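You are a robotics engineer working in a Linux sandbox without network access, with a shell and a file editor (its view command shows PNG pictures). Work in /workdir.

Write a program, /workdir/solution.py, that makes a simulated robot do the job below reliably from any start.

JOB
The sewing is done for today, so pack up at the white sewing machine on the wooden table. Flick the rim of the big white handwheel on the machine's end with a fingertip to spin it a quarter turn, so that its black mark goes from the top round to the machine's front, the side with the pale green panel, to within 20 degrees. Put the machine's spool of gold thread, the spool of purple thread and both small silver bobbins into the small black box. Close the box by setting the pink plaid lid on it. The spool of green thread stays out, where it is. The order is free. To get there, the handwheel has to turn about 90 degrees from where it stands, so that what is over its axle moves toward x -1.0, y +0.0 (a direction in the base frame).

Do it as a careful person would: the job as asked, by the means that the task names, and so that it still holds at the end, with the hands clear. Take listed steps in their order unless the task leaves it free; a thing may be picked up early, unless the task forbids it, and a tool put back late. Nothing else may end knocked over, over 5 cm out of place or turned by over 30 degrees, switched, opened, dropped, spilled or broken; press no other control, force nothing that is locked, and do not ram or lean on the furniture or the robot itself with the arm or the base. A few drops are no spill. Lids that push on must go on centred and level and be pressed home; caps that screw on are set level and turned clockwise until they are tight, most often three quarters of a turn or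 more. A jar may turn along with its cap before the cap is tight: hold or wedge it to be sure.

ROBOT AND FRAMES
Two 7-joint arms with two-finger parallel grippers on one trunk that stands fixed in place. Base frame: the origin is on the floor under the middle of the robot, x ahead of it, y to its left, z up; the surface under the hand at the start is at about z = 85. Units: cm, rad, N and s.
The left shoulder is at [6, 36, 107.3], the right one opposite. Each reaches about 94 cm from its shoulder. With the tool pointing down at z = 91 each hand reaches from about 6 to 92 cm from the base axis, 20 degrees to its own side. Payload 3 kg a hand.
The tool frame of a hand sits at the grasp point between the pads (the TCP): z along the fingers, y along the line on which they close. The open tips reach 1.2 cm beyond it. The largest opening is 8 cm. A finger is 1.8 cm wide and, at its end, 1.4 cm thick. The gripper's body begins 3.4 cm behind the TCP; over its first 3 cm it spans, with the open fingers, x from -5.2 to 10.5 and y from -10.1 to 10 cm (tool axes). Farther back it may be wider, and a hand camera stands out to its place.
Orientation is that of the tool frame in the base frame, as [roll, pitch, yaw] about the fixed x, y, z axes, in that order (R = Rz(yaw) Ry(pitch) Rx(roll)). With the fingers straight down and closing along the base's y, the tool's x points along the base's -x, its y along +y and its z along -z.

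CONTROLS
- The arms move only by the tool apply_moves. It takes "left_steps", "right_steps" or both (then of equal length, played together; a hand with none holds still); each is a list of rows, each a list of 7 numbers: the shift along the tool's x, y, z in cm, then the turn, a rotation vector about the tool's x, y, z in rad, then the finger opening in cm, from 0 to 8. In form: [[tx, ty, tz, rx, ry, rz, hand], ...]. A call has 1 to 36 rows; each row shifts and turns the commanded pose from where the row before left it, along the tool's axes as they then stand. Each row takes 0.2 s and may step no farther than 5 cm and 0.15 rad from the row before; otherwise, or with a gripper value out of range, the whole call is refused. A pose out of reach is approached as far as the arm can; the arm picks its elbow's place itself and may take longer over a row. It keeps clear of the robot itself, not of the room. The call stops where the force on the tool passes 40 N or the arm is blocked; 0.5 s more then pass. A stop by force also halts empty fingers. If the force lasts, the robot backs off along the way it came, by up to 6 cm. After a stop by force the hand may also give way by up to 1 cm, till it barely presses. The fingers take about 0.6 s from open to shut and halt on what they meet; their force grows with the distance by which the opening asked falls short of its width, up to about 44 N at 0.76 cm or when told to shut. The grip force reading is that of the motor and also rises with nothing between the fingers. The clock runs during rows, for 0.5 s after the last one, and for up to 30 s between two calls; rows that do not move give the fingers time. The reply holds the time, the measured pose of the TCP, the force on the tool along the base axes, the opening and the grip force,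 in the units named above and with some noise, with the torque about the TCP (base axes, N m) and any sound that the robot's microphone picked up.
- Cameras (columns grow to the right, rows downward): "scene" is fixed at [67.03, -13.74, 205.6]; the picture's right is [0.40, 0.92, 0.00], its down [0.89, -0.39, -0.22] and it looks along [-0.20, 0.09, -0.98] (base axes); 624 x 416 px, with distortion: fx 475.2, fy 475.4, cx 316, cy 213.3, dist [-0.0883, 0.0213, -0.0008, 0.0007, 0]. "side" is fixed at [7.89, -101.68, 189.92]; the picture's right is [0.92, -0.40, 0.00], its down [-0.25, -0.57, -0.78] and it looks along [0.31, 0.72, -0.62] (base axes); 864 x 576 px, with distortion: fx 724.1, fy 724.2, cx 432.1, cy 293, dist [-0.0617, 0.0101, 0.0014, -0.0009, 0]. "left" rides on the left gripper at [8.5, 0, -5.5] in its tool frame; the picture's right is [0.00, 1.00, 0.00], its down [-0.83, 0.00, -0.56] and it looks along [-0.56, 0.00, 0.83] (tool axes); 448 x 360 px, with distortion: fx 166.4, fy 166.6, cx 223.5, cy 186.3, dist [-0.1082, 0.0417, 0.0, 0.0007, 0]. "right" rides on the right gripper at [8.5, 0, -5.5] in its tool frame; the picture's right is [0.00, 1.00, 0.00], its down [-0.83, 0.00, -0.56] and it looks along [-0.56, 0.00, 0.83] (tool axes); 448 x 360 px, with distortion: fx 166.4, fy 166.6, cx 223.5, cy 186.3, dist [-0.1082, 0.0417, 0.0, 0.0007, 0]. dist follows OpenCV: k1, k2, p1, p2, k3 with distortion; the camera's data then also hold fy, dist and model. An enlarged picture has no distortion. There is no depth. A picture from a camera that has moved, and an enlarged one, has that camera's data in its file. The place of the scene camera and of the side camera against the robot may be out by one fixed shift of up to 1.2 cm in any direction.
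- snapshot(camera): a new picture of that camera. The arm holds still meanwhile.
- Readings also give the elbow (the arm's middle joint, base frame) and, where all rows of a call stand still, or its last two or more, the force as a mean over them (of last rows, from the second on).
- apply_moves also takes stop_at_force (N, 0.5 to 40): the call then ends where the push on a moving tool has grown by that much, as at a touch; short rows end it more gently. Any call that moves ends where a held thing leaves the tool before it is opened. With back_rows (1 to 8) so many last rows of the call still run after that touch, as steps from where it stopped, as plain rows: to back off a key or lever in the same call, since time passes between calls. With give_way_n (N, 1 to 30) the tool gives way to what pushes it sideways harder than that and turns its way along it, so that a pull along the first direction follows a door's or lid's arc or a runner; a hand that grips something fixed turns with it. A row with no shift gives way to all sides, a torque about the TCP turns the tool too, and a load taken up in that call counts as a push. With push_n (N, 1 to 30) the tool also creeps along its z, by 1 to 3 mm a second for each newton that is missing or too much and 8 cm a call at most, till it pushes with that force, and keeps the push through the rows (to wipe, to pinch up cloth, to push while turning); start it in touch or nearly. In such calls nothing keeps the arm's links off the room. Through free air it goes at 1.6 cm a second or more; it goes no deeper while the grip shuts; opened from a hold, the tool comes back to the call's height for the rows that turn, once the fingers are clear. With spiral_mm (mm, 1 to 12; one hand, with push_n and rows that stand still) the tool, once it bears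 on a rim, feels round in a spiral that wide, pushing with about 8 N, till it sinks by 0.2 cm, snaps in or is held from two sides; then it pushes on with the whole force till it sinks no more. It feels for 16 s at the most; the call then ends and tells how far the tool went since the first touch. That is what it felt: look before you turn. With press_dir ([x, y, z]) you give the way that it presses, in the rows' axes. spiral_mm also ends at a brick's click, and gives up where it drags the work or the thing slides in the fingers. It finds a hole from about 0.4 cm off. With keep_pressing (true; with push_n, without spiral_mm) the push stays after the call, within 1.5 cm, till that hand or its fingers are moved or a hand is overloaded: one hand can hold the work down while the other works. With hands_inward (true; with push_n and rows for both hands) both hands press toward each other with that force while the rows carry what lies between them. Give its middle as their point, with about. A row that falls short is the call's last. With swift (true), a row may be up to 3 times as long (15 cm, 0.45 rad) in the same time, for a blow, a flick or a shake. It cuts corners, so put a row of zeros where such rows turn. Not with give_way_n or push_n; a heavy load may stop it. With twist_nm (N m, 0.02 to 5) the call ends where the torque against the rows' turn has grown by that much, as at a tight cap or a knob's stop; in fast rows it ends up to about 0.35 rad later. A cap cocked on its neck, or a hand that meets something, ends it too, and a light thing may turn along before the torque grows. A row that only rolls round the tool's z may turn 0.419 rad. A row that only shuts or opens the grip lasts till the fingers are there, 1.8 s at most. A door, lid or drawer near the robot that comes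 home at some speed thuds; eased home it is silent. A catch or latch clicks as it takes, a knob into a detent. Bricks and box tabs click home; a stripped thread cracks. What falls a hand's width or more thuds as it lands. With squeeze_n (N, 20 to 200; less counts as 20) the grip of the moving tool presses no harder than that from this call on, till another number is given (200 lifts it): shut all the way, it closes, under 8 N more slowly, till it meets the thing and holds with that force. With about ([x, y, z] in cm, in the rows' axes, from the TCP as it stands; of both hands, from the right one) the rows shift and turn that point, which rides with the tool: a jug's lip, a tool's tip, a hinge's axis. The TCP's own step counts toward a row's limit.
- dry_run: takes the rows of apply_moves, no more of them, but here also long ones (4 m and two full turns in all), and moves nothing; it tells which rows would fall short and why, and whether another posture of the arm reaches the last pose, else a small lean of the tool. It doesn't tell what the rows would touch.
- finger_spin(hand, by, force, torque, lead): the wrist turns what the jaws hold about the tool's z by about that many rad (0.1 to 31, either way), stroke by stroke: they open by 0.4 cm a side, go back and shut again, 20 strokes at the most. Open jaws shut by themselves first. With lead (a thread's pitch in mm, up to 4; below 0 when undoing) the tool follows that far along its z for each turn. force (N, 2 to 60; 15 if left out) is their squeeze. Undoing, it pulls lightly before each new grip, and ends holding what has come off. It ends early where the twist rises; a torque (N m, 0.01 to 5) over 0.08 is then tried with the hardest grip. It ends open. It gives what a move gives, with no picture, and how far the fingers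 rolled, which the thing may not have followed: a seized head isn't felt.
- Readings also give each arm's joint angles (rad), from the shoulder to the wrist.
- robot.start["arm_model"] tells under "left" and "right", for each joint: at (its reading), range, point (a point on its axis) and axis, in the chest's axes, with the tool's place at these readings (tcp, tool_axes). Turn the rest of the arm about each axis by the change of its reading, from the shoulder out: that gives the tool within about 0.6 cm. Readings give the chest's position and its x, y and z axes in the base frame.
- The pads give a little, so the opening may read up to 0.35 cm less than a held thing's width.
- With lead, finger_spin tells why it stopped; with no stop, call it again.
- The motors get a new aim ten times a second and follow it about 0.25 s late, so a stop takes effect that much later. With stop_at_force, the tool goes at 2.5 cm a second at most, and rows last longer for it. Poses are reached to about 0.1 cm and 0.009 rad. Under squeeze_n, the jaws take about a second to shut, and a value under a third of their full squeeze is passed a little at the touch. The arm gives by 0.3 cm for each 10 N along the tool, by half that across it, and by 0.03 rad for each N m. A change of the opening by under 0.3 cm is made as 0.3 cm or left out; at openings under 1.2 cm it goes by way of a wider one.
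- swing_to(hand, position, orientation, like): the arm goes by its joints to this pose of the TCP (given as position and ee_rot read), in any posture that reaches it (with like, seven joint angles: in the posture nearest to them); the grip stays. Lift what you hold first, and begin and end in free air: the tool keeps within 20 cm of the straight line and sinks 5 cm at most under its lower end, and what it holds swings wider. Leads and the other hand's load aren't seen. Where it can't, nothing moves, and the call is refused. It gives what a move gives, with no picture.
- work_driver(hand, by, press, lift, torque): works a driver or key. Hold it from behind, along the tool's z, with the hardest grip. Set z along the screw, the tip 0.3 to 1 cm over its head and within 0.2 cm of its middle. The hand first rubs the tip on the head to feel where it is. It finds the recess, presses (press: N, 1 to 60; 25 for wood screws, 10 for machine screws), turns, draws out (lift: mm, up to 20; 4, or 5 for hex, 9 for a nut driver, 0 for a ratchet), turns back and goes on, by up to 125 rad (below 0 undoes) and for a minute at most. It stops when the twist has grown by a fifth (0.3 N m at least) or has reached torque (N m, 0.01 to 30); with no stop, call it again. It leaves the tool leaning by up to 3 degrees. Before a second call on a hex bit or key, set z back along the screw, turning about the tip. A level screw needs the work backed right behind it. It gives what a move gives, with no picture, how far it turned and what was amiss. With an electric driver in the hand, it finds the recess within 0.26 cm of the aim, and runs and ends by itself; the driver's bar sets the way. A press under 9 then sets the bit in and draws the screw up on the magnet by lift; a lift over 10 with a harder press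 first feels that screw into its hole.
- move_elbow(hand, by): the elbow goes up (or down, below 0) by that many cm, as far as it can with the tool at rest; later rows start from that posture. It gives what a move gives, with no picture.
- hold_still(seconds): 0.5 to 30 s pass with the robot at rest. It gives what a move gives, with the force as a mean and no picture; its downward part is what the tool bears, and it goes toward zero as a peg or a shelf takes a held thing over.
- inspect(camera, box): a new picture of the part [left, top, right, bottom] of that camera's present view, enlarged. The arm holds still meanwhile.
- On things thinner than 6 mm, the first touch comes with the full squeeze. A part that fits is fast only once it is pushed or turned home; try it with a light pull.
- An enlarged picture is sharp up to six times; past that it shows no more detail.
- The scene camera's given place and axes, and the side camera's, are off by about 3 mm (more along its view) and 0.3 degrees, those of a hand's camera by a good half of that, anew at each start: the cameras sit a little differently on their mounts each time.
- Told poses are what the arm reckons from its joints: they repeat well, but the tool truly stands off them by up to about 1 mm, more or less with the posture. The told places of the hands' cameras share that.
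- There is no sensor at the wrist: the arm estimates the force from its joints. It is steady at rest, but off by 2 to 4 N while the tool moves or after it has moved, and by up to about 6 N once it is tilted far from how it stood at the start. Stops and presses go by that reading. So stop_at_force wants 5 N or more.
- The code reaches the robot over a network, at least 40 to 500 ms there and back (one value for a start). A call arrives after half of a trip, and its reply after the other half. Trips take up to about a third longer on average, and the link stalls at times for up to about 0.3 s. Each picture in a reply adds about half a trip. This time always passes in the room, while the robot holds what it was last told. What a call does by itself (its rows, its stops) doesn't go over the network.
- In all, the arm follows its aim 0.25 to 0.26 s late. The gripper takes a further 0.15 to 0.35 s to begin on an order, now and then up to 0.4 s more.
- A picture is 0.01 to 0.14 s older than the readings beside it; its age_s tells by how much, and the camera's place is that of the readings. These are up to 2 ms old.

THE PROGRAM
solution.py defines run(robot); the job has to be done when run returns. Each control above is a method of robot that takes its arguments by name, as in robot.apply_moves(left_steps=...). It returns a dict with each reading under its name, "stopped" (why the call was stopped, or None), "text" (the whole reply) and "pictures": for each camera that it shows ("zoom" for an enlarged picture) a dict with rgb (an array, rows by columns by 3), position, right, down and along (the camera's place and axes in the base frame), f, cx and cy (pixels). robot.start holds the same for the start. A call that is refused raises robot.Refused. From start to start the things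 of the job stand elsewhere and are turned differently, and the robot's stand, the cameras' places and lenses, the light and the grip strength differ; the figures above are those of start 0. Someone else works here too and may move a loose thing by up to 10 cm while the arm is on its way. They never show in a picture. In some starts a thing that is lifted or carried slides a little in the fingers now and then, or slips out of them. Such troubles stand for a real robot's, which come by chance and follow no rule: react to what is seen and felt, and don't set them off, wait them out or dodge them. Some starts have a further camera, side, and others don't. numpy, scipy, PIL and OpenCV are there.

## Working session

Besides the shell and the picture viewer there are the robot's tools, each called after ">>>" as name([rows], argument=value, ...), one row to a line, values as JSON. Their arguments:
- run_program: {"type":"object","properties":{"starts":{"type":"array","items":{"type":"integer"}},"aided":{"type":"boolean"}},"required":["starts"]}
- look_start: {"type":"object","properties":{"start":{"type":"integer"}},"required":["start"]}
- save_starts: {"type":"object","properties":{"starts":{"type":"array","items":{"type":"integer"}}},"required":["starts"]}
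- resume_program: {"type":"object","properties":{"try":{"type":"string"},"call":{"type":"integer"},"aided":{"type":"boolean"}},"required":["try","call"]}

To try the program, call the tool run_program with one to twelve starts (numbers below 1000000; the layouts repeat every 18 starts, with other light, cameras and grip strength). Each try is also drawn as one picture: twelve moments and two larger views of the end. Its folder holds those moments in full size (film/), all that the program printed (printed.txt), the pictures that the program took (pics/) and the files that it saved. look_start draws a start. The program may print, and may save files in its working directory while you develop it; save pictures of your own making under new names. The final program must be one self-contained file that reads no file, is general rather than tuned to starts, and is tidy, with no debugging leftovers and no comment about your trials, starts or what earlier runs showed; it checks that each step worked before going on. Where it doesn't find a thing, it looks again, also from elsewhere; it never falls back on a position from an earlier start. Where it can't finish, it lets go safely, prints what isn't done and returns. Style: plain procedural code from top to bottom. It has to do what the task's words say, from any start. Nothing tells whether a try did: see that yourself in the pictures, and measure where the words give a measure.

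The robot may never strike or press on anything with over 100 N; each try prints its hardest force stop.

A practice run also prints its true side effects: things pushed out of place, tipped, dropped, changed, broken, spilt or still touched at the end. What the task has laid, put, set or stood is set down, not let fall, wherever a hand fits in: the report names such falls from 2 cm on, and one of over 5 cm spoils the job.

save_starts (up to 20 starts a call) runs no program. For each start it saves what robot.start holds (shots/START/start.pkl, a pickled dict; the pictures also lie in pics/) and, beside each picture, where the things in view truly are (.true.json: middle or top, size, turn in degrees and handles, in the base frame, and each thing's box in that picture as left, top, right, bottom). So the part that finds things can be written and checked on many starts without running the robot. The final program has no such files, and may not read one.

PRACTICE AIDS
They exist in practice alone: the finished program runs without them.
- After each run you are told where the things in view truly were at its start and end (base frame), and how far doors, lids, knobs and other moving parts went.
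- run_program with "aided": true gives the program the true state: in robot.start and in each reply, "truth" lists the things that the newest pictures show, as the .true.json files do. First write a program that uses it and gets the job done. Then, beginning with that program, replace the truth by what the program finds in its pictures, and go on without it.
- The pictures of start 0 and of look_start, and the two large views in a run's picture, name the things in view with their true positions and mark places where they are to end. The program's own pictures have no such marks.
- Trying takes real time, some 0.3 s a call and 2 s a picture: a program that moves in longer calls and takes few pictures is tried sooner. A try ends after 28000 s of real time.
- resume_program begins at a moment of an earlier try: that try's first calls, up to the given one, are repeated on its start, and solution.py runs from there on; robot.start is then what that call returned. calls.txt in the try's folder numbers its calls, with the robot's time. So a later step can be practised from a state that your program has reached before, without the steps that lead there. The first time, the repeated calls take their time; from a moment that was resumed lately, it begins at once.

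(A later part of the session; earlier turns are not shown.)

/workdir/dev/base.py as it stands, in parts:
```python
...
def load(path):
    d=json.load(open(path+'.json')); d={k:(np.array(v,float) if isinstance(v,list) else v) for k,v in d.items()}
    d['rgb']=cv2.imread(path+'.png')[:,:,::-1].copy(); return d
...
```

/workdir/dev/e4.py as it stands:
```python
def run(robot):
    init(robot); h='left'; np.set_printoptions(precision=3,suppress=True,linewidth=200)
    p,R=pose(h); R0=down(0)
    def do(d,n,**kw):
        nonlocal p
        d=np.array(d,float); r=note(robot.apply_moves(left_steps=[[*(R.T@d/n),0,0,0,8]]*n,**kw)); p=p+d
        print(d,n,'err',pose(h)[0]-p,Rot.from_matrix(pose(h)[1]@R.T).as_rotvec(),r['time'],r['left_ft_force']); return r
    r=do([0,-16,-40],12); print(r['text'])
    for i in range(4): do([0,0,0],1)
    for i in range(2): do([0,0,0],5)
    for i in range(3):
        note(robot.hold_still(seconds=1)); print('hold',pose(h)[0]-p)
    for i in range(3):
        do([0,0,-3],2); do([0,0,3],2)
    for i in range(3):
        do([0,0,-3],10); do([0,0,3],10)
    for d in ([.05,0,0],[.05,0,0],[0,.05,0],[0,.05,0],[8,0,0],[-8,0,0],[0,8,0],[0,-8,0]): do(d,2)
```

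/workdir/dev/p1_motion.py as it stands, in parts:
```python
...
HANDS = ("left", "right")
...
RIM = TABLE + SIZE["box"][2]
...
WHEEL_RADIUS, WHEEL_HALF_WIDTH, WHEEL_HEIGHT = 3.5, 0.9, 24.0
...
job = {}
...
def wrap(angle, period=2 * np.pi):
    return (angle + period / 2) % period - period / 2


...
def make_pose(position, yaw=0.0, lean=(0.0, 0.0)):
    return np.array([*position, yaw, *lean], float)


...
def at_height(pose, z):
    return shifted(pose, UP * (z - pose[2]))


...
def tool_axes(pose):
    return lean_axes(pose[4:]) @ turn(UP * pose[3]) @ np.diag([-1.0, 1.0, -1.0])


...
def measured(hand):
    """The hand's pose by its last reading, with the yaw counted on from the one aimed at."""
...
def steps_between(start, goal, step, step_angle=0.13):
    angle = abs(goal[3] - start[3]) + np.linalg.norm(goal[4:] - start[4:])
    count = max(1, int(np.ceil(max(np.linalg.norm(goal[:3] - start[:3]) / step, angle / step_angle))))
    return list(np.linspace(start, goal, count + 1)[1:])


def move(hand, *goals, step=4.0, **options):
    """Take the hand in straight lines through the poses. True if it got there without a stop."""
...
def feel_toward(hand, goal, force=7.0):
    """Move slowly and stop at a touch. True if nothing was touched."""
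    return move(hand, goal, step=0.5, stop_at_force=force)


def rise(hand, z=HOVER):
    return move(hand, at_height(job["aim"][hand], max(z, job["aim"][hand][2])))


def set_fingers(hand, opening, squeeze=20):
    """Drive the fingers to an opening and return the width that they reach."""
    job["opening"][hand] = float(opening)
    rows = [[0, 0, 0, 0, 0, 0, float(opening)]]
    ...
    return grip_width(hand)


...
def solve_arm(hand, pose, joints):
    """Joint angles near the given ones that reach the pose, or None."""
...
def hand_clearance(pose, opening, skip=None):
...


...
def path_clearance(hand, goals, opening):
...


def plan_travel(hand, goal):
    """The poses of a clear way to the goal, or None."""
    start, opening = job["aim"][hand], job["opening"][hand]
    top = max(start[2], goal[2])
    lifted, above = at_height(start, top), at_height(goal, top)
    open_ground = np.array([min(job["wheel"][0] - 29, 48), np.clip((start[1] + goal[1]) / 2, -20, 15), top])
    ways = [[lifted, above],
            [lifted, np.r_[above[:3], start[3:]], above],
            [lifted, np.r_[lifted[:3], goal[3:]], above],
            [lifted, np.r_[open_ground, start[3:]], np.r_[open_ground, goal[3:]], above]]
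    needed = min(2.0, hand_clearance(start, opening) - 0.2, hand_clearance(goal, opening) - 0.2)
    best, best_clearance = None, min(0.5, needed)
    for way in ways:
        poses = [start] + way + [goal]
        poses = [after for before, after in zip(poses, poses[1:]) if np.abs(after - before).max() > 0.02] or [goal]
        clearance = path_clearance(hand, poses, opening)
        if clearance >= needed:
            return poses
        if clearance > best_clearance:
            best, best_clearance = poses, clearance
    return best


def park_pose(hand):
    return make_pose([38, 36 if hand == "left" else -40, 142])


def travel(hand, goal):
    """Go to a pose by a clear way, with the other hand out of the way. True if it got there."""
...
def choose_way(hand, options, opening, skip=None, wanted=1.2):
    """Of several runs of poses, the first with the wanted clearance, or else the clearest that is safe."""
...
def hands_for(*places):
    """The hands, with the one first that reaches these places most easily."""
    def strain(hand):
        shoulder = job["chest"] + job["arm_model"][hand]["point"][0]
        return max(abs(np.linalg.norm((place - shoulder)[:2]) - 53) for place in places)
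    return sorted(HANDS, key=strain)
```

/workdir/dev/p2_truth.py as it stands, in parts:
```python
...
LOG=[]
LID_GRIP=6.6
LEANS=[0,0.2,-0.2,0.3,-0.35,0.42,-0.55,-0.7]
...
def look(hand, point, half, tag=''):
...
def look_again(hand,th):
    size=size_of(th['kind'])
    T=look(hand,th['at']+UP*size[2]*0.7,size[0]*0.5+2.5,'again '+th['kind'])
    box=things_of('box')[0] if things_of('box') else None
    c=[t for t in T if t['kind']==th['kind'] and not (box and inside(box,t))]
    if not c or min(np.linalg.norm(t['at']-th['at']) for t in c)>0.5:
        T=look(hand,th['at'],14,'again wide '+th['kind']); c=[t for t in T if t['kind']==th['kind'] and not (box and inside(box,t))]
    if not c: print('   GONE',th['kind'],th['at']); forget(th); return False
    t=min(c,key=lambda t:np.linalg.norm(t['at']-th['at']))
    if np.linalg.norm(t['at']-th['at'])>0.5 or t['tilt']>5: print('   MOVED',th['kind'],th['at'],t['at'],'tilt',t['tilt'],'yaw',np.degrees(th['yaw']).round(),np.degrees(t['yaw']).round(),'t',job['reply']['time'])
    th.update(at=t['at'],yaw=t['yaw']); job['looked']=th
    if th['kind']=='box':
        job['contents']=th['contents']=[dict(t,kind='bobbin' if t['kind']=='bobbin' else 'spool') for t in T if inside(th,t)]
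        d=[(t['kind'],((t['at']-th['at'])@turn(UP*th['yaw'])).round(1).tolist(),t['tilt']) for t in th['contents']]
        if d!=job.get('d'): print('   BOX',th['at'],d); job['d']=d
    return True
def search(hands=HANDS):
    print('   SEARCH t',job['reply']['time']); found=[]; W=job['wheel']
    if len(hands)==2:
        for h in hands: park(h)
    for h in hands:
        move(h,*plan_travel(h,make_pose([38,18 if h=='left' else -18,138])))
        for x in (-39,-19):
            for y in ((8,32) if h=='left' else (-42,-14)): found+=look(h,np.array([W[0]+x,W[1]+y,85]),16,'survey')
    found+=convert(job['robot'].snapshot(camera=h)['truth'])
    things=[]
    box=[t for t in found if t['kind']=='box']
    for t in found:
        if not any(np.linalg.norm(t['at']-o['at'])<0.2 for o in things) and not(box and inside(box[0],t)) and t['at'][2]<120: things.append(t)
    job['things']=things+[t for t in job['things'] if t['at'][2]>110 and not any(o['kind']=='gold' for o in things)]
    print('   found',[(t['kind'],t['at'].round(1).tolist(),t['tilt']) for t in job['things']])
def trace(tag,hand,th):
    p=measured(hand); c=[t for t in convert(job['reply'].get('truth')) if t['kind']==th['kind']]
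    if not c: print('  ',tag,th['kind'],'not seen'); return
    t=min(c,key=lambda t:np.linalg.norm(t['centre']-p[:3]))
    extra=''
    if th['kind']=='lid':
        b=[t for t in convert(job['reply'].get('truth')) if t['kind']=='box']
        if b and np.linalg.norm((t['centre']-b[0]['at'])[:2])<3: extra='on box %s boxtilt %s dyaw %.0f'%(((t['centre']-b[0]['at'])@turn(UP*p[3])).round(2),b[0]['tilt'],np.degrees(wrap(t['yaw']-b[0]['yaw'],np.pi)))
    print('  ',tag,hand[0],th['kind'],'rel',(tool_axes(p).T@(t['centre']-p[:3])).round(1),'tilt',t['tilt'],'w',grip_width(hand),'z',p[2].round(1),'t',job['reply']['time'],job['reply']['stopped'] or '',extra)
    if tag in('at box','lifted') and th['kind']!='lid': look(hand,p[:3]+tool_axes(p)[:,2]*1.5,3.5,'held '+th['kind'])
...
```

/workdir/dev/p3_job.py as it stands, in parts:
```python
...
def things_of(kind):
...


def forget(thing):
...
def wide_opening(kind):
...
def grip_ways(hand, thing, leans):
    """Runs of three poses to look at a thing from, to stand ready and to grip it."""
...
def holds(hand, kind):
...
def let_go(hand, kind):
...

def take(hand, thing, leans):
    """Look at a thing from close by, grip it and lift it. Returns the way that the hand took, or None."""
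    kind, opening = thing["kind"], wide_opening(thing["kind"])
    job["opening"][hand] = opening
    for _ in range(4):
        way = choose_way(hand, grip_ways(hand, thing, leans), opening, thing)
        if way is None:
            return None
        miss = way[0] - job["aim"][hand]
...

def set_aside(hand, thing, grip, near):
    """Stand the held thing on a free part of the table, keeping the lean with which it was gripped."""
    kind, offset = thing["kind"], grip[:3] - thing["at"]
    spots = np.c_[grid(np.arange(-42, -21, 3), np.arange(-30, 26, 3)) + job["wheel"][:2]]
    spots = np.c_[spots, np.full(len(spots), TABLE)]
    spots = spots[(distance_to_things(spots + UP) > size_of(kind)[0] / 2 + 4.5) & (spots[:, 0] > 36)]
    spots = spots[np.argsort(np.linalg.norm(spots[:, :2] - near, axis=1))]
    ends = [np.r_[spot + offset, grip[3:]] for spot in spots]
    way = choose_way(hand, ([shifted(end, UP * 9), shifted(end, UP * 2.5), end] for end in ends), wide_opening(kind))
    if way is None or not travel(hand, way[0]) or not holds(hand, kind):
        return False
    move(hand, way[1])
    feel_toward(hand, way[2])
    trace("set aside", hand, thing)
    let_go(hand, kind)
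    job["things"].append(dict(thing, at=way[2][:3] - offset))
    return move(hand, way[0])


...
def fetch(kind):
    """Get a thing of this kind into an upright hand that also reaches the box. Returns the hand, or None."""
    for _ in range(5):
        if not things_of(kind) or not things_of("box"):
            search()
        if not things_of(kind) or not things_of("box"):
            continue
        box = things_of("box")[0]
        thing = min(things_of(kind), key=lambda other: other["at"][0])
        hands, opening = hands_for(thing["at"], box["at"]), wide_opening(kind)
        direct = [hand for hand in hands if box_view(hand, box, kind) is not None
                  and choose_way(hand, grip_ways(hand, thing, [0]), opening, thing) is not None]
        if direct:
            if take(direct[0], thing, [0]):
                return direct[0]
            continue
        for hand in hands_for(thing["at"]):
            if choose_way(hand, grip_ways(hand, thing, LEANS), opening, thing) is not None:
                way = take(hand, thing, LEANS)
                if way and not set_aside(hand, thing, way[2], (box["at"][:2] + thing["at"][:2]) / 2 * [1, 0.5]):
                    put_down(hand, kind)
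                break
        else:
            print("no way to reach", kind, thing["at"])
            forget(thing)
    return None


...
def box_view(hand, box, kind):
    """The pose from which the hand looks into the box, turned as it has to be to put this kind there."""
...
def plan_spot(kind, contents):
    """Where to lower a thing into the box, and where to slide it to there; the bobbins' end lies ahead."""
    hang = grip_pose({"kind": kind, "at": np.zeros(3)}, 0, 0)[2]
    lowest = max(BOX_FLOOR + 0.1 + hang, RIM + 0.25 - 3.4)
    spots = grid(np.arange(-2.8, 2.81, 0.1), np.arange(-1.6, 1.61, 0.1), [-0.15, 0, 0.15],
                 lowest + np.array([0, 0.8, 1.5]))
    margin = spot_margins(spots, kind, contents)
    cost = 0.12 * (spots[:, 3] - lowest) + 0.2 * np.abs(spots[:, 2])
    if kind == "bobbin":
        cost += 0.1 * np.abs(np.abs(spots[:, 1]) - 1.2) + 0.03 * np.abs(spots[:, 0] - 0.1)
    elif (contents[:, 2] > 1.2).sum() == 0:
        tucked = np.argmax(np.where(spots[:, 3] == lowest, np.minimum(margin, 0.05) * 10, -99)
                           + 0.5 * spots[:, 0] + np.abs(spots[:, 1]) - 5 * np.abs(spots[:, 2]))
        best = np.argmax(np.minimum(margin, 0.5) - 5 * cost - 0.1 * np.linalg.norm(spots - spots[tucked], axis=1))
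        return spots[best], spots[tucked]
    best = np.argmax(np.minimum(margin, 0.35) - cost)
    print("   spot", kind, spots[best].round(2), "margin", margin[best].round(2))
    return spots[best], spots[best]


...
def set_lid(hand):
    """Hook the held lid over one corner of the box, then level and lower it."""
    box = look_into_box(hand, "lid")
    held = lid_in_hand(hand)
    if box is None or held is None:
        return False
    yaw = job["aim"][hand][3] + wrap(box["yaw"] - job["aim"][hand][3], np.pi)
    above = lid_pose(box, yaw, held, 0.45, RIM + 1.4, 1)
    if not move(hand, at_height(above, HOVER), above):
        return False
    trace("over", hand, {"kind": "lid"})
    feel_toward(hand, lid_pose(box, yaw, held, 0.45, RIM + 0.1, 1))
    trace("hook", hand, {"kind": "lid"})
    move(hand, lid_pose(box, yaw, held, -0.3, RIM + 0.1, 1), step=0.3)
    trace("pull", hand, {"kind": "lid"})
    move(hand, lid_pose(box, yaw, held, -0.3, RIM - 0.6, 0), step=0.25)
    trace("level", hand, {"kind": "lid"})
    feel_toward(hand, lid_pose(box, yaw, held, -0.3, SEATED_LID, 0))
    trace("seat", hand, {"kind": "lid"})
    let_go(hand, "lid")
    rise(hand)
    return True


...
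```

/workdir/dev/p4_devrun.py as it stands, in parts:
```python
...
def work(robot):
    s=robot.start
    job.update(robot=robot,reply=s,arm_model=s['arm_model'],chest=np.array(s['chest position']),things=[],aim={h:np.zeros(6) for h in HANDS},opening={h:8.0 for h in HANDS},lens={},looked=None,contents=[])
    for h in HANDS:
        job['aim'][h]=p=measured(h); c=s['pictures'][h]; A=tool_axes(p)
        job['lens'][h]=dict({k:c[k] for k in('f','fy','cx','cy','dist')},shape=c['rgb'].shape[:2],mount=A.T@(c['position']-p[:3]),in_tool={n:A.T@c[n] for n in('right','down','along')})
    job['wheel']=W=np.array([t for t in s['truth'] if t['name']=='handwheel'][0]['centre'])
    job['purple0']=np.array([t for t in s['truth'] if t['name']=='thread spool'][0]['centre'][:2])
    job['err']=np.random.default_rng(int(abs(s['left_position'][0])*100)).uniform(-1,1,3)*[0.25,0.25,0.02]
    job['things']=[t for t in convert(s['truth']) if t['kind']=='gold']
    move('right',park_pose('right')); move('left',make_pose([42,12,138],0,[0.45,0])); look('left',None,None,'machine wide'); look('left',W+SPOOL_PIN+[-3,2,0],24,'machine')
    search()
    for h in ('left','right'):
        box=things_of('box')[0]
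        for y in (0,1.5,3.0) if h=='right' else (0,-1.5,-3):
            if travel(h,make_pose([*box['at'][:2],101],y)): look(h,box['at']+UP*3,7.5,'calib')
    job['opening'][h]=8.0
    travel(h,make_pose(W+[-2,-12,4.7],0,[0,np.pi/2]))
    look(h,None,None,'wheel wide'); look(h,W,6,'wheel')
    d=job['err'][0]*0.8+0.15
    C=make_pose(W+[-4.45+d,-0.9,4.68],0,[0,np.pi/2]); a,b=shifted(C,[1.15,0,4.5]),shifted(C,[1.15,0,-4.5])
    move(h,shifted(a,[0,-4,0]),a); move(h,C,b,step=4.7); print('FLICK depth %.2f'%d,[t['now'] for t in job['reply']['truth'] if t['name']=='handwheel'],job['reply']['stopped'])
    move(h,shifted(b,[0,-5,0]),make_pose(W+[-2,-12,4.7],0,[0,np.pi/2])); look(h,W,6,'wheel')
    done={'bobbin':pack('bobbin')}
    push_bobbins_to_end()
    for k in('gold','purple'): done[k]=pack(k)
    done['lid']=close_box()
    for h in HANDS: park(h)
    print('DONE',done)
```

```bash
cd /workdir && head -20 runs/013_start2/printed.txt | cut -c1-200; echo; head -8 runs/013_start10/printed.txt | cut -c1-200; tail -5 runs/013_start10/calls.txt; ls runs/013_start2/film; python3 - <<'EOF'
import pickle,glob
L=pickle.load(open('/workdir/runs/013_start2/log.pkl','rb'))['log']
for i,l in enumerate(L):
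    if 'lid' in l['tag']: print(i,l['tag'],l['pose'].round(1),[(t['centre'],t['tilt']) for t in l['truth'] if 'lid' in t['name']])
EOF
```

```text
   SEARCH t 3.9
   found [('bobbin', [65.1, 6.5, 85.0], 0), ('box', [32.8, -3.1, 85.0], 0), ('bobbin', [37.7, 24.6, 85.0], 0), ('gold', [81.5, 10.0, 114.5], 0), ('purple', [31.1, -16.7, 85.0], 0), ('lid', [38.5, 7.5,
FLICK depth 0.35 [112.2] None
   gripped yaw 0.0 lean 0.00 r bobbin rel [-0.   0.   0.8] tilt 0 w 1.93 z 86.4 t 69.2  
   lifted r bobbin rel [-0.  -0.   0.8] tilt 0 w 1.91 z 99.1 t 71.6  
   BOX [32.8 -3.1 85. ] []
   at box r bobbin rel [-0.1  0.   0.7] tilt 0 w 1.91 z 103.0 t 75.0  
   spot bobbin [ 0.1  -1.2   0.   87.05] margin 0.42
   down r bobbin rel [-0.  -0.   0.8] tilt 0 w 1.91 z 87.1 t 80.0  
   BOX [32.8 -3.1 85. ] [('bobbin', [0.0, -1.2, 0.4], 0)]
   gripped yaw 0.0 lean 0.42 l bobbin rel [ 0.1 -0.1  1.1] tilt 1 w 1.94 z 86.7 t 105.7  
   lifted l bobbin rel [0.1 0.  1.1] tilt 1 w 1.94 z 99.0 t 108.2  
   set aside l bobbin rel [ 0.  -0.1  1.2] tilt 1 w 1.94 z 86.7 t 113.7  
   gripped yaw 0.0 lean 0.00 l bobbin rel [ 0.1 -0.   0.8] tilt 0 w 1.93 z 86.4 t 123.1  
   lifted l bobbin rel [ 0.1 -0.   0.8] tilt 0 w 1.93 z 99.0 t 125.3  
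   at box l bobbin rel [ 0.  -0.1  0.8] tilt 0 w 1.93 z 102.9 t 129.0  
   spot bobbin [ 0.1   1.2   0.   87.05] margin 0.4
   down l bobbin rel [ 0.  -0.   0.8] tilt 0 w 1.93 z 87.1 t 134.0  
   BOX [32.8 -3.1 85. ] [('bobbin', [0.1, 1.1, 0.4], 0), ('bobbin', [0.0, -1.2, 0.4], 0)]
   BOX [32.8 -3.1 85. ] [('bobbin', [3.0, 1.1, 0.4], 0), ('bobbin', [2.9, -1.2, 0.4], 0)]

   SEARCH t 4.2
   found [('bobbin', [61.0, 19.0, 85.0], 0), ('box', [42.0, -4.6, 85.0], 0), ('bobbin', [56.9, 30.8, 85.0], 0), ('gold', [76.5, 15.0, 114.5], 0), ('purple', [28.6, -25.0, 85.0], 0), ('lid', [40.0, 21.
FLICK depth -0.04 [64.9] None
   gripped yaw 0.3 lean 0.00 l bobbin rel [-0.1  0.   0.8] tilt 0 w 1.92 z 86.4 t 75.8  
   lifted l bobbin rel [-0.   0.1  0.8] tilt 0 w 1.92 z 99.0 t 78.2  
   BOX [42.  -4.6 85. ] []
   at box l bobbin rel [-0.   0.   0.8] tilt 0 w 1.92 z 103.0 t 82.6  
   spot bobbin [ 0.1  -1.2   0.   87.05] margin 0.42
156 242.5 s apply_moves
157 242.6 s inspect
158 248.7 s apply_moves
159 262.3 s apply_moves
160 263.9 s apply_moves
00_0s.png
01_19s.png
02_46s.png
03_66s.png
04_94s.png
05_111s.png
06_143s.png
07_191s.png
08_236s.png
09_280s.png
10_345s.png
11_399s.png
45 again lid [38.5  7.5 99.  -1.4  0.   0. ] [([38.5, 7.5, 86.2], 0)]
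46 held lid [38.5  7.5 98.9 -1.4  0.  -0. ] [([48.2, 5.8, 86.2], 0)]
55 again lid [48.2  5.7 99.  -1.5  0.   0. ] [([48.2, 5.8, 86.2], 0)]
56 held lid [48.2  5.8 98.9 -1.5 -0.  -0. ] [([48.2, 5.8, 97.8], 0)]
58 held lid [ 4.00e+01 -3.40e+00  1.03e+02 -1.00e-01 -0.00e+00  0.00e+00] [([40.0, -3.4, 101.8], 0)]
59 held lid [34.  -2.2 94.  -0.1 -0.1 -0.1] [([36.2, 1.1, 88.6], 52)]
```

View /workdir/runs/013_start2/film.png

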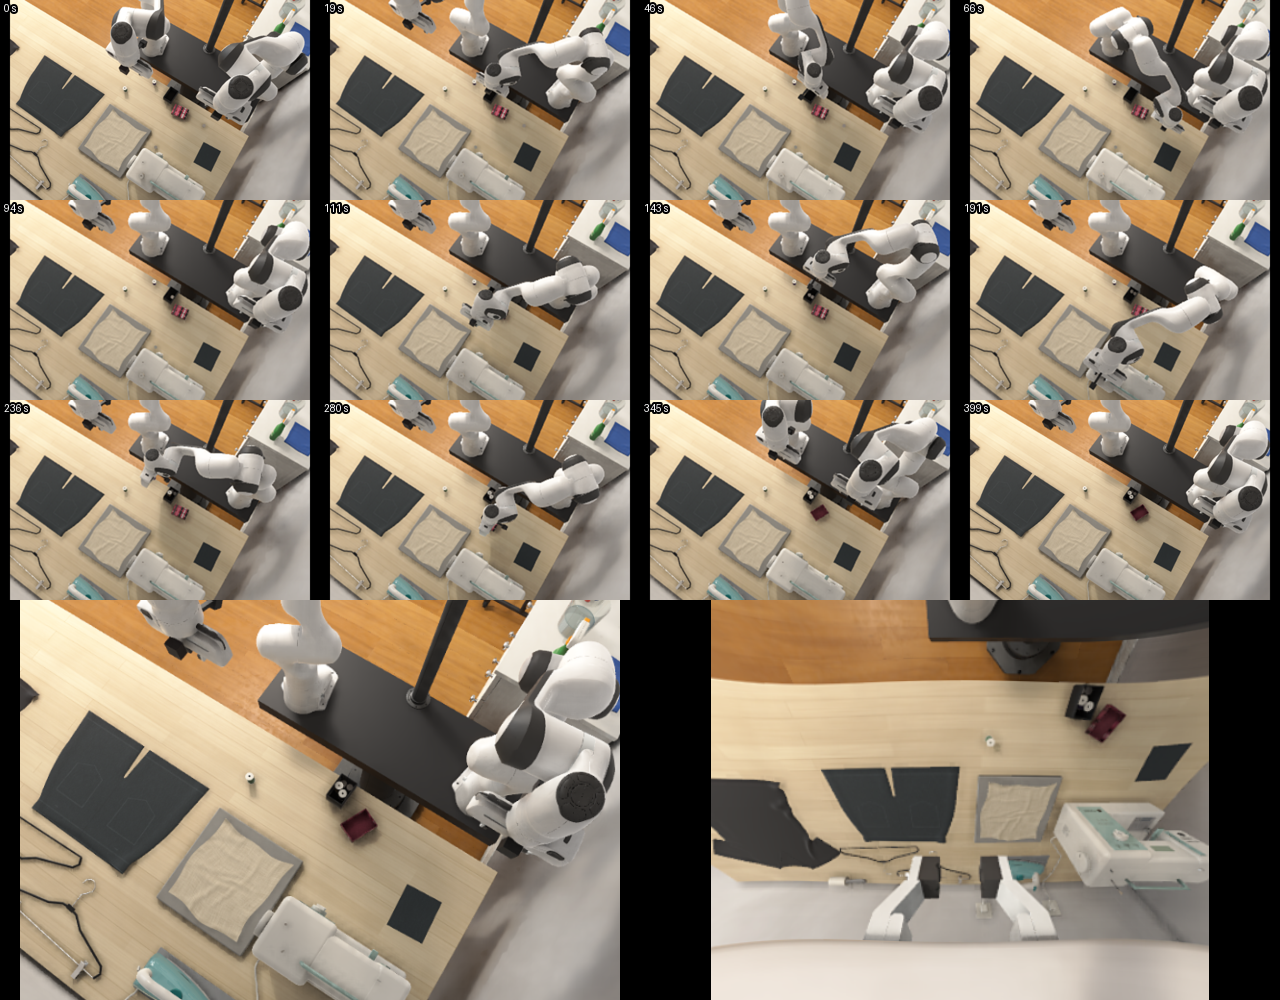

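```bash
cd /workdir && cat > dev/t6.py <<'EOF'
import pickle,time
exec(open('dev/p1_motion.py').read()); exec(open('dev/p2_truth.py').read()); exec(open('dev/p3_job.py').read())
D=pickle.load(open('runs/013_start10/log.pkl','rb')); s=dict(D['start'])
job.update(reply=s,arm_model=s['arm_model'],chest=np.array(s['chest position']),things=[],aim={h:np.zeros(6) for h in HANDS},opening={h:8.0 for h in HANDS},lens={},wheel=D['wheel'])
for h in HANDS: job['aim'][h]=measured(h)
p=D['log'][-1]['pose']; print(D['log'][-1]['tag'],p)
h='left'; q=np.array(s[h+'_joint angles'])
for g in steps_between(job['aim'][h],p,4): q=solve_arm(h,g,q)
s[h+'_joint angles']=q; job['aim'][h]=p
box=dict(kind='box',at=np.array([42.2,-4.7,85]),yaw=np.radians(167)); lid=dict(kind='lid',at=np.array([40,21.1,85]),yaw=np.radians(172)); job['things']=[box,lid]
print(hands_for(lid['at'],box['at']))
for h in HANDS:
    t=time.time(); w=choose_way(h,grip_ways(h,lid,[0]),8,lid); print(h,w,box_view(h,box,'lid'),time.time()-t)
    t=time.time(); print(plan_travel(h,w[0]),time.time()-t)
EOF
python3 dev/t6.py; grep -n -i "lid" dev/e3.py dev/e4.py | head -20
```

```text
again box [ 4.03700000e+01 -1.14000000e+01  1.02980000e+02 -1.79259425e+00
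  1.99360500e-03  1.60065024e-03]
['right', 'left']
left [array([40.        , 21.1       , 99.        , -3.28121899,  0.        ,
        0.        ]), array([40.        , 21.1       , 91.3       , -3.28121899,  0.        ,
        0.        ]), array([40.        , 21.1       , 87.3       , -3.28121899, -0.        ,
        0.        ])] [ 49.02059045  -6.27465738 103.          -0.2268928    0.
   0.        ] 0.05638456344604492
[array([ 40.        ,  21.1       , 102.98      ,  -3.28121899,
         0.        ,   0.        ]), array([40.        , 21.1       , 99.        , -3.28121899,  0.        ,
        0.        ])] 0.07875847816467285
right [array([40.        , 21.1       , 99.        , -0.13962634,  0.        ,
        0.        ]), array([40.        , 21.1       , 91.3       , -0.13962634,  0.        ,
        0.        ]), array([40.        , 21.1       , 87.3       , -0.13962634,  0.        ,
       -0.        ])] [ 49.02059045  -6.27465738 103.          -0.2268928    0.
   0.        ] 0.06370258331298828
None 0.4979579448699951
dev/e3.py:6:        r=S['r']; print(tag,'tcp',r[h+'_position'],'F',r[h+'_ft_force'][2],'w',r[h+'_grip_width'],r[h+'_finger_force'],'lid',*th('plaid'),'box',*th('black'))
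```

```bash
cd /workdir && ls runs; cat dev/e3.py | cut -c1-260; for r in 004 005 006 007; do echo == $r; cat runs/${r}_*/printed.txt | cut -c1-190 | head -40; done 2>/dev/null | grep -i "lid\|==" | head -70
```

```text
002_start0
003_start0
004_start0
005_start0
006_start0
007_start0
008_start0
009_start0
010_start2
011_start9
012_start7
013_start10
013_start2
def run(robot):
    init(robot); T=robot.start['truth']; D=np.radians; h='left'
    def th(n,i=0):
        t=true(n,S['r']['truth'])[i]; return np.array(t['centre']),t['yaw'],t['tilt']
    def st(tag):
        r=S['r']; print(tag,'tcp',r[h+'_position'],'F',r[h+'_ft_force'][2],'w',r[h+'_grip_width'],r[h+'_finger_force'],'lid',*th('plaid'),'box',*th('black'))
    snap('side'); note(robot.hold_still(seconds=0.5))
    B,a,_=th('black'); u=np.array([np.cos(D(a)),np.sin(D(a)),0]); v=np.array([-u[1],u[0],0]); Z=np.array([0,0,1.]); B[2]=0
    L,al,_=th('plaid'); L[2]=0; RL=down(D(al-180))
    go(h,L+Z*96,RL,g=8,fine=True); go(h,L+Z*87.2,RL,fine=True); grip(h,6.6); st('grip'); go(h,L+Z*96,RL); st('lifted')
    R=down(D(a))
    go(h,B+Z*96,R); go(h,B+Z*93,R,fine=True); st('over')
    go(h,B+Z*91,R,step=0.3,stop_at_force=6); st('down')
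    for dirn in (u,v):
      for s in (1,-1):
        go(h,pose(h)[0]+dirn*s*0.8,R,step=0.2); st('rel %.2f'%((th('plaid')[0]-th('black')[0])@dirn))
    go(h,pose(h)[0]*[1,1,0]+Z*89.5,R,step=0.3,stop_at_force=8); st('down')
    grip(h,8); st('open')
    for g in (6.7,6.4,6.0,5.4):
        B,a,_=th('black'); B[2]=0; R=down(D(a)); L=th('plaid')[0]
        go(h,L+Z*1.0,R,fine=True); grip(h,g); st('grip %.1f'%g)
        go(h,L+Z*5,R); st('lifted')
        B,a,_=th('black'); B[2]=0
        go(h,B+Z*93,R,fine=True); st('over')
        go(h,B+Z*90.2,R,step=0.3,stop_at_force=6); st('down'); grip(h,8); st('open')
    go(h,B+Z*100,R); p=snap(h); zoom(h,p,B+Z*88,7)
== 004
== 005
== 006
== 007
lid left t 106.7 p [42.16, 10.87, 86.83] rot [3.14, -0.002, 2.131] F [-0.5, 0.3, 4.1] w 4.67 gf 14.2 q [0.4, 0.079, 0.202, 2.599, -0.038, 0.468, -0.374] el [15.12, 30.39, 138.21] None
```

```bash
cd /workdir && grep -l "^grip" runs/00*/printed.txt; grep -h "lid" runs/008_start0/printed.txt runs/009_start0/printed.txt | cut -c1-170 | head -36
```

```text
runs/008_start0/printed.txt
grip tcp [42.14, 10.92, 87.18] F 1.8 w 6.66 2.5 lid [42.1 10.9 86.2] 122.0 0 box [35.5 -3.4 87.6] 7.0 0
lifted tcp [42.06, 10.91, 96.05] F 0.2 w 6.64 2.1 lid [42.  10.9 95. ] 122.0 0 box [35.5 -3.4 87.6] 7.0 0
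over tcp [35.46, -3.42, 93.0] F -0.1 w 6.69 4.0 lid [35.5 -3.4 91.8] -173.0 0 box [35.5 -3.4 87.6] 7.0 0
down tcp [35.52, -3.46, 90.95] F 1.9 w 6.62 1.2 lid [35.5 -3.5 89.7] -173.0 0 box [35.5 -3.4 87.6] 7.0 0
rel 0.10 tcp [36.33, -3.34, 90.96] F -0.4 w 6.62 1.0 lid [36.3 -3.4 89.7] -173.0 0 box [36.2 -3.4 87.6] 7.0 0
rel -0.10 tcp [35.53, -3.43, 90.99] F 0.5 w 6.62 1.7 lid [35.5 -3.4 89.8] -173.0 0 box [35.6 -3.4 87.6] 7.0 0
rel 0.10 tcp [35.51, -2.64, 90.99] F 2.9 w 6.62 1.9 lid [35.5 -2.6 89.7] -173.0 0 box [35.5 -2.7 87.6] 7.0 0
rel 0.01 tcp [35.56, -3.43, 90.96] F 0.5 w 6.64 2.0 lid [35.5 -3.4 89.7] -173.0 0 box [35.6 -3.4 87.6] 7.0 0
down tcp [35.59, -3.47, 90.81] F 1.6 w 6.69 4.0 lid [35.6 -3.5 89.8] -173.0 0 box [35.6 -3.4 87.6] 7.0 0
open tcp [35.58, -3.47, 90.82] F 1.9 w 7.98 0.1 lid [35.6 -3.5 89.6] -173.0 0 box [35.6 -3.4 87.6] 7.0 0
grip 6.7 tcp [35.61, -3.5, 90.63] F 1.7 w 6.7 1.2 lid [35.6 -3.5 89.6] -173.0 0 box [35.6 -3.5 87.6] 7.0 0
lifted tcp [35.66, -3.47, 94.5] F 0.3 w 6.7 0.7 lid [35.6 -3.5 93.5] -172.0 0 box [35.6 -3.5 87.6] 7.0 0
over tcp [35.57, -3.48, 93.04] F 1.1 w 6.74 1.4 lid [35.5 -3.5 91.9] -173.0 0 box [35.6 -3.5 87.6] 7.0 0
down tcp [35.47, -3.53, 90.22] F 1.4 w 6.7 0.7 lid [35.5 -3.5 89.6] -173.0 0 box [35.6 -3.5 87.6] 7.0 0
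open tcp [35.57, -3.57, 90.2] F 0.6 w 8.0 0.0 lid [35.6 -3.6 89.6] -173.0 0 box [35.6 -3.5 87.6] 7.0 0
grip 6.4 tcp [35.59, -3.56, 90.57] F 0.0 w 6.54 6.6 lid [35.6 -3.6 89.6] -173.0 0 box [35.6 -3.6 87.6] 7.0 0
lifted tcp [35.59, -3.53, 94.63] F -3.3 w 6.54 7.0 lid [35.6 -3.5 93.7] -172.0 1 box [35.6 -3.6 91.7] 8.0 1
over tcp [35.61, -3.64, 93.01] F 0.9 w 6.56 6.9 lid [35.6 -3.6 92. ] -172.0 0 box [35.7 -3.6 90. ] 8.0 0
down tcp [35.62, -3.65, 90.58] F 0.6 w 6.54 6.7 lid [35.6 -3.6 89.6] -173.0 0 box [35.7 -3.6 87.6] 7.0 0
open tcp [35.62, -3.65, 90.58] F 0.4 w 7.95 0.0 lid [35.6 -3.6 89.6] -173.0 0 box [35.7 -3.6 87.6] 7.0 0
grip 6.0 tcp [35.66, -3.54, 90.68] F 2.3 w 6.5 26.0 lid [35.6 -3.6 89.6] -173.0 0 box [35.7 -3.6 87.6] 7.0 0
lifted tcp [35.64, -3.65, 94.49] F -0.8 w 6.5 25.9 lid [35.6 -3.7 93.4] -172.0 0 box [35.6 -3.6 91.4] 8.0 0
over tcp [35.68, -3.6, 93.0] F 0.2 w 6.5 26.2 lid [35.7 -3.6 91.9] -172.0 0 box [35.7 -3.6 89.9] 8.0 0
down tcp [35.6, -3.66, 90.67] F 3.2 w 6.5 25.9 lid [35.6 -3.6 89.6] -172.0 0 box [35.6 -3.6 87.6] 8.0 0
open tcp [35.6, -3.66, 90.67] F 3.1 w 7.98 0.1 lid [35.6 -3.6 89.6] -172.0 0 box [35.6 -3.6 87.6] 8.0 0
grip 5.4 tcp [35.57, -3.66, 90.53] F -0.3 w 6.43 44.0 lid [35.6 -3.7 89.6] -172.0 0 box [35.6 -3.6 87.6] 8.0 0
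lifted tcp [35.59, -3.55, 94.64] F -0.8 w 6.43 43.3 lid [35.6 -3.6 93.7] -172.0 1 box [35.6 -3.6 91.7] 8.0 1
over tcp [35.72, -3.69, 92.95] F 1.4 w 6.43 44.2 lid [35.7 -3.7 92. ] -172.0 0 box [35.8 -3.7 90. ] 8.0 0
down tcp [35.6, -3.62, 90.55] F 0.9 w 6.43 44.1 lid [35.6 -3.6 89.6] -172.0 0 box [35.6 -3.6 87.6] 8.0 0
open tcp [35.6, -3.62, 90.55] F 0.8 w 8.0 0.1 lid [35.6 -3.6 89.6] -172.0 0 box [35.6 -3.6 87.6] 8.0 0
```

```bash
cd /workdir && python3 - <<'EOF'
s=open('dev/p1_motion.py').read()
i=s.index('def plan_travel'); j=s.index('def park_pose')
s=s[:i]+'''def plan_travel(hand, goal):
    """The poses of a clear way to the goal, or None."""
    start, opening = job["aim"][hand], job["opening"][hand]
    needed = min(2.0, hand_clearance(start, opening) - 0.2, hand_clearance(goal, opening) - 0.2)
    best, best_clearance = None, min(0.5, needed)
    for height in (min(max(start[2], goal[2]), 122), 129):
        lifted, above = at_height(start, max(start[2], height)), at_height(goal, max(goal[2], height))
        middle = [min(job["wheel"][0] - 29, 48), np.clip((start[1] + goal[1]) / 2, -20, 15), height]
        for way in ([], [np.r_[above[:3], start[3:]]], [np.r_[lifted[:3], goal[3:]]],
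                    [np.r_[middle, start[3:]], np.r_[middle, goal[3:]]]):
            poses = [start, lifted] + way + [above, goal]
            poses = [after for before, after in zip(poses, poses[1:]) if np.abs(after - before).max() > 0.02]
            clearance = path_clearance(hand, poses or [goal], opening)
            if clearance >= needed:
                return poses or [goal]
            if clearance > best_clearance:
                best, best_clearance = poses, clearance
    return best


'''+s[j:]
s=s.replace('''        return max(abs(np.linalg.norm((place - shoulder)[:2]) - 53) for place in places)''','''        return max(abs(np.linalg.norm((place - shoulder)[:2]) - 52) - 0.004 * place[1] * shoulder[1]
                   for place in places)''')
open('dev/p1_motion.py','w').write(s)

s=open('dev/p3_job.py').read()
i=s.index('def take('); j=s.index('def set_aside')
s=s[:i]+'''def approach(hand, thing, leans):
    """Bring the open fingers right over a thing, looking at it on the way. Returns the way to it, or None."""
    opening = job["opening"][hand] = wide_opening(thing["kind"])
    stage = 0
    for _ in range(8):
        way = choose_way(hand, grip_ways(hand, thing, leans), opening, thing)
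        if way is None:
            return None
        miss = way[max(stage - 1, 0)] - job["aim"][hand]
        if stage and (np.linalg.norm(miss[:3]) > 1.2 or np.linalg.norm(miss[3:]) > 0.3):
            stage = 0
            rise(hand, way[0][2])
        if stage == 2:
            return way
        if not (move(hand, way[1]) if stage else travel(hand, way[0])) or not look_again(hand, thing):
            rise(hand, way[0][2])
            return None
        stage += 1
    return None


def take(hand, thing, leans):
    """Grip a thing and lift it. Returns the way that the hand took, or None."""
    kind, way = thing["kind"], approach(hand, thing, leans)
    if way is None:
        return None
    if move(hand, way[1]) and feel_toward(hand, way[2]):
        set_fingers(hand, LID_CARRY if kind == "lid" else 0.0)
        trace("gripped yaw %.1f lean %.2f" % (way[2][3], np.hypot(*way[2][4:])), hand, thing)
        if kind == "lid" or holds(hand, kind):
            forget(thing)
            move(hand, way[1], step=2.0)
            move(hand, way[0])
            trace("lifted", hand, thing)
            if holds(hand, kind):
                return way
    trace("take failed", hand, thing)
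    let_go(hand, kind)
    move(hand, way[0])
    return None


'''+s[j:]
s=s.replace('''    for _ in range(5):
        if not things_of(kind) or''','''    for attempt in range(6):
        if not things_of(kind) or''').replace('''            if take(direct[0], thing, [0]):
                return direct[0]''','''            hand = direct[attempt // 2 % len(direct)]
            if take(hand, thing, [0]):
                return hand''')
s=s.replace('''    trace("over", hand, {"kind": "lid"})''','''    set_fingers(hand, LID_LOOSE)
    trace("over", hand, {"kind": "lid"})''').replace('0.45, RIM + 1.4, 1)','0.45, RIM + 1.1, 1)')
s=s.replace('''    print("   spot", kind, spots[best].round(2), "margin", margin[best].round(2))\n''','''    if margin[best] < 0.2: print("   spot", kind, spots[best].round(2), "margin", margin[best].round(2))\n''')
s='''

# ---------------------------------------------------------------- the handwheel

def wheel_pose(ahead, up, back=0.0):
    """The right hand, level and open, with its lower fingertip so far past the wheel's front and over its axle."""
    return make_pose(job["wheel"] + [ahead - 4.45, -WHEEL_HALF_WIDTH - back, 4.68 + up], 0, [0, np.pi / 2])


def flick(half, depth):
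    """Brush one fingertip down the front of the rim, from half over the axle to half under it."""
    ends = depth + max(abs(half) - 0.7, 0) ** 2 / 12.5
    clear = ends - 0.8
    if move("right", wheel_pose(clear, half, 4), wheel_pose(clear, half)):
        move("right", wheel_pose(ends, half), wheel_pose(depth, 0), wheel_pose(ends, -half),
             wheel_pose(clear, -half), step=4.7)
    up = job["aim"]["right"][2] - wheel_pose(0, 0)[2]
    move("right", wheel_pose(clear - 0.3, up), wheel_pose(clear - 0.3, up, 5))


def spin_wheel():
    """Flick the wheel till its mark stands at the front. True if it does."""
    job["opening"]["right"], depth, before = 8.0, 0.12, None
    for _ in range(8):
        angle = see_wheel() if travel("right", wheel_pose(2.5, 0, 11)) else None
        if angle is None:
            continue
        missing = wrap(np.pi / 2 - angle)
        print("WHEEL %.1f depth %.2f" % (np.degrees(angle), depth + job["err"][0] * 0.8))
        if abs(missing) < np.radians(9):
            return True
        if before is not None and abs(wrap(angle - before)) < 0.25 * min(abs(missing), 1):
            depth = min(depth + 0.15, 0.6)
        flick(4.5 * np.sign(missing) if abs(missing) > 1.15 else WHEEL_RADIUS * missing / 2, depth)
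        before = angle
    return False
'''+s
open('dev/p3_job.py','w').write(s)

s=open('dev/p2_truth.py').read()
s=s.replace('LID_GRIP=6.6','LID_CARRY,LID_LOOSE=6.2,6.6')
s+='''def see_wheel():
    look('right',job['W'],6,'wheel'); job['wheel']=job['W']+[job['err'][0]*0.8,0,0]
    return np.radians([t['now'] for t in LOG[-1]['truth'] if t['name']=='handwheel'][0])
'''
s=s.replace("""    print('  ',tag,hand[0]""","""    rel=tool_axes(p).T@(t['centre']-p[:3]); last=job.get('rel'); job['rel']=rel
    if not(tag in('lifted','at box','down','set aside') and np.linalg.norm(rel-last)<0.25 and not job['reply']['stopped']) and not(tag.endswith('0.00') and np.hypot(*rel[:2])<0.3 and not job['reply']['stopped']): print('  ',tag,hand[0]""").replace("job['reply']['stopped'] or '',extra","(job['reply']['stopped'] or '')[:70],extra")
s=s.replace("if d!=job.get('d'): print('   BOX',th['at'],d); job['d']=d","job['d']=d").replace("print('   found',[(t['kind'],t['at'].round(1).tolist(),t['tilt']) for t in job['things']])","if job['reply']['time']>25: print('   found',[(t['kind'],t['at'].round(1).tolist(),t['tilt']) for t in job['things']])")
open('dev/p2_truth.py','w').write(s)
s=open('dev/p4_devrun.py').read()
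i=s.index("    job['opening'][h]=8.0"); j=s.index("    done={")
s=s[:i]+"    job['W']=W; spin_wheel(); job['wheel']=W\n"+s[j:]
s=s.replace("print('DONE',done)","print('DONE',done,job.get('d'))")
open('dev/p4_devrun.py','w').write(s)
EOF
cat dev/p1_motion.py dev/p2_truth.py dev/p3_job.py dev/p4_devrun.py > solution.py; python3 -c "import solution"
```

```text
(no output)
```

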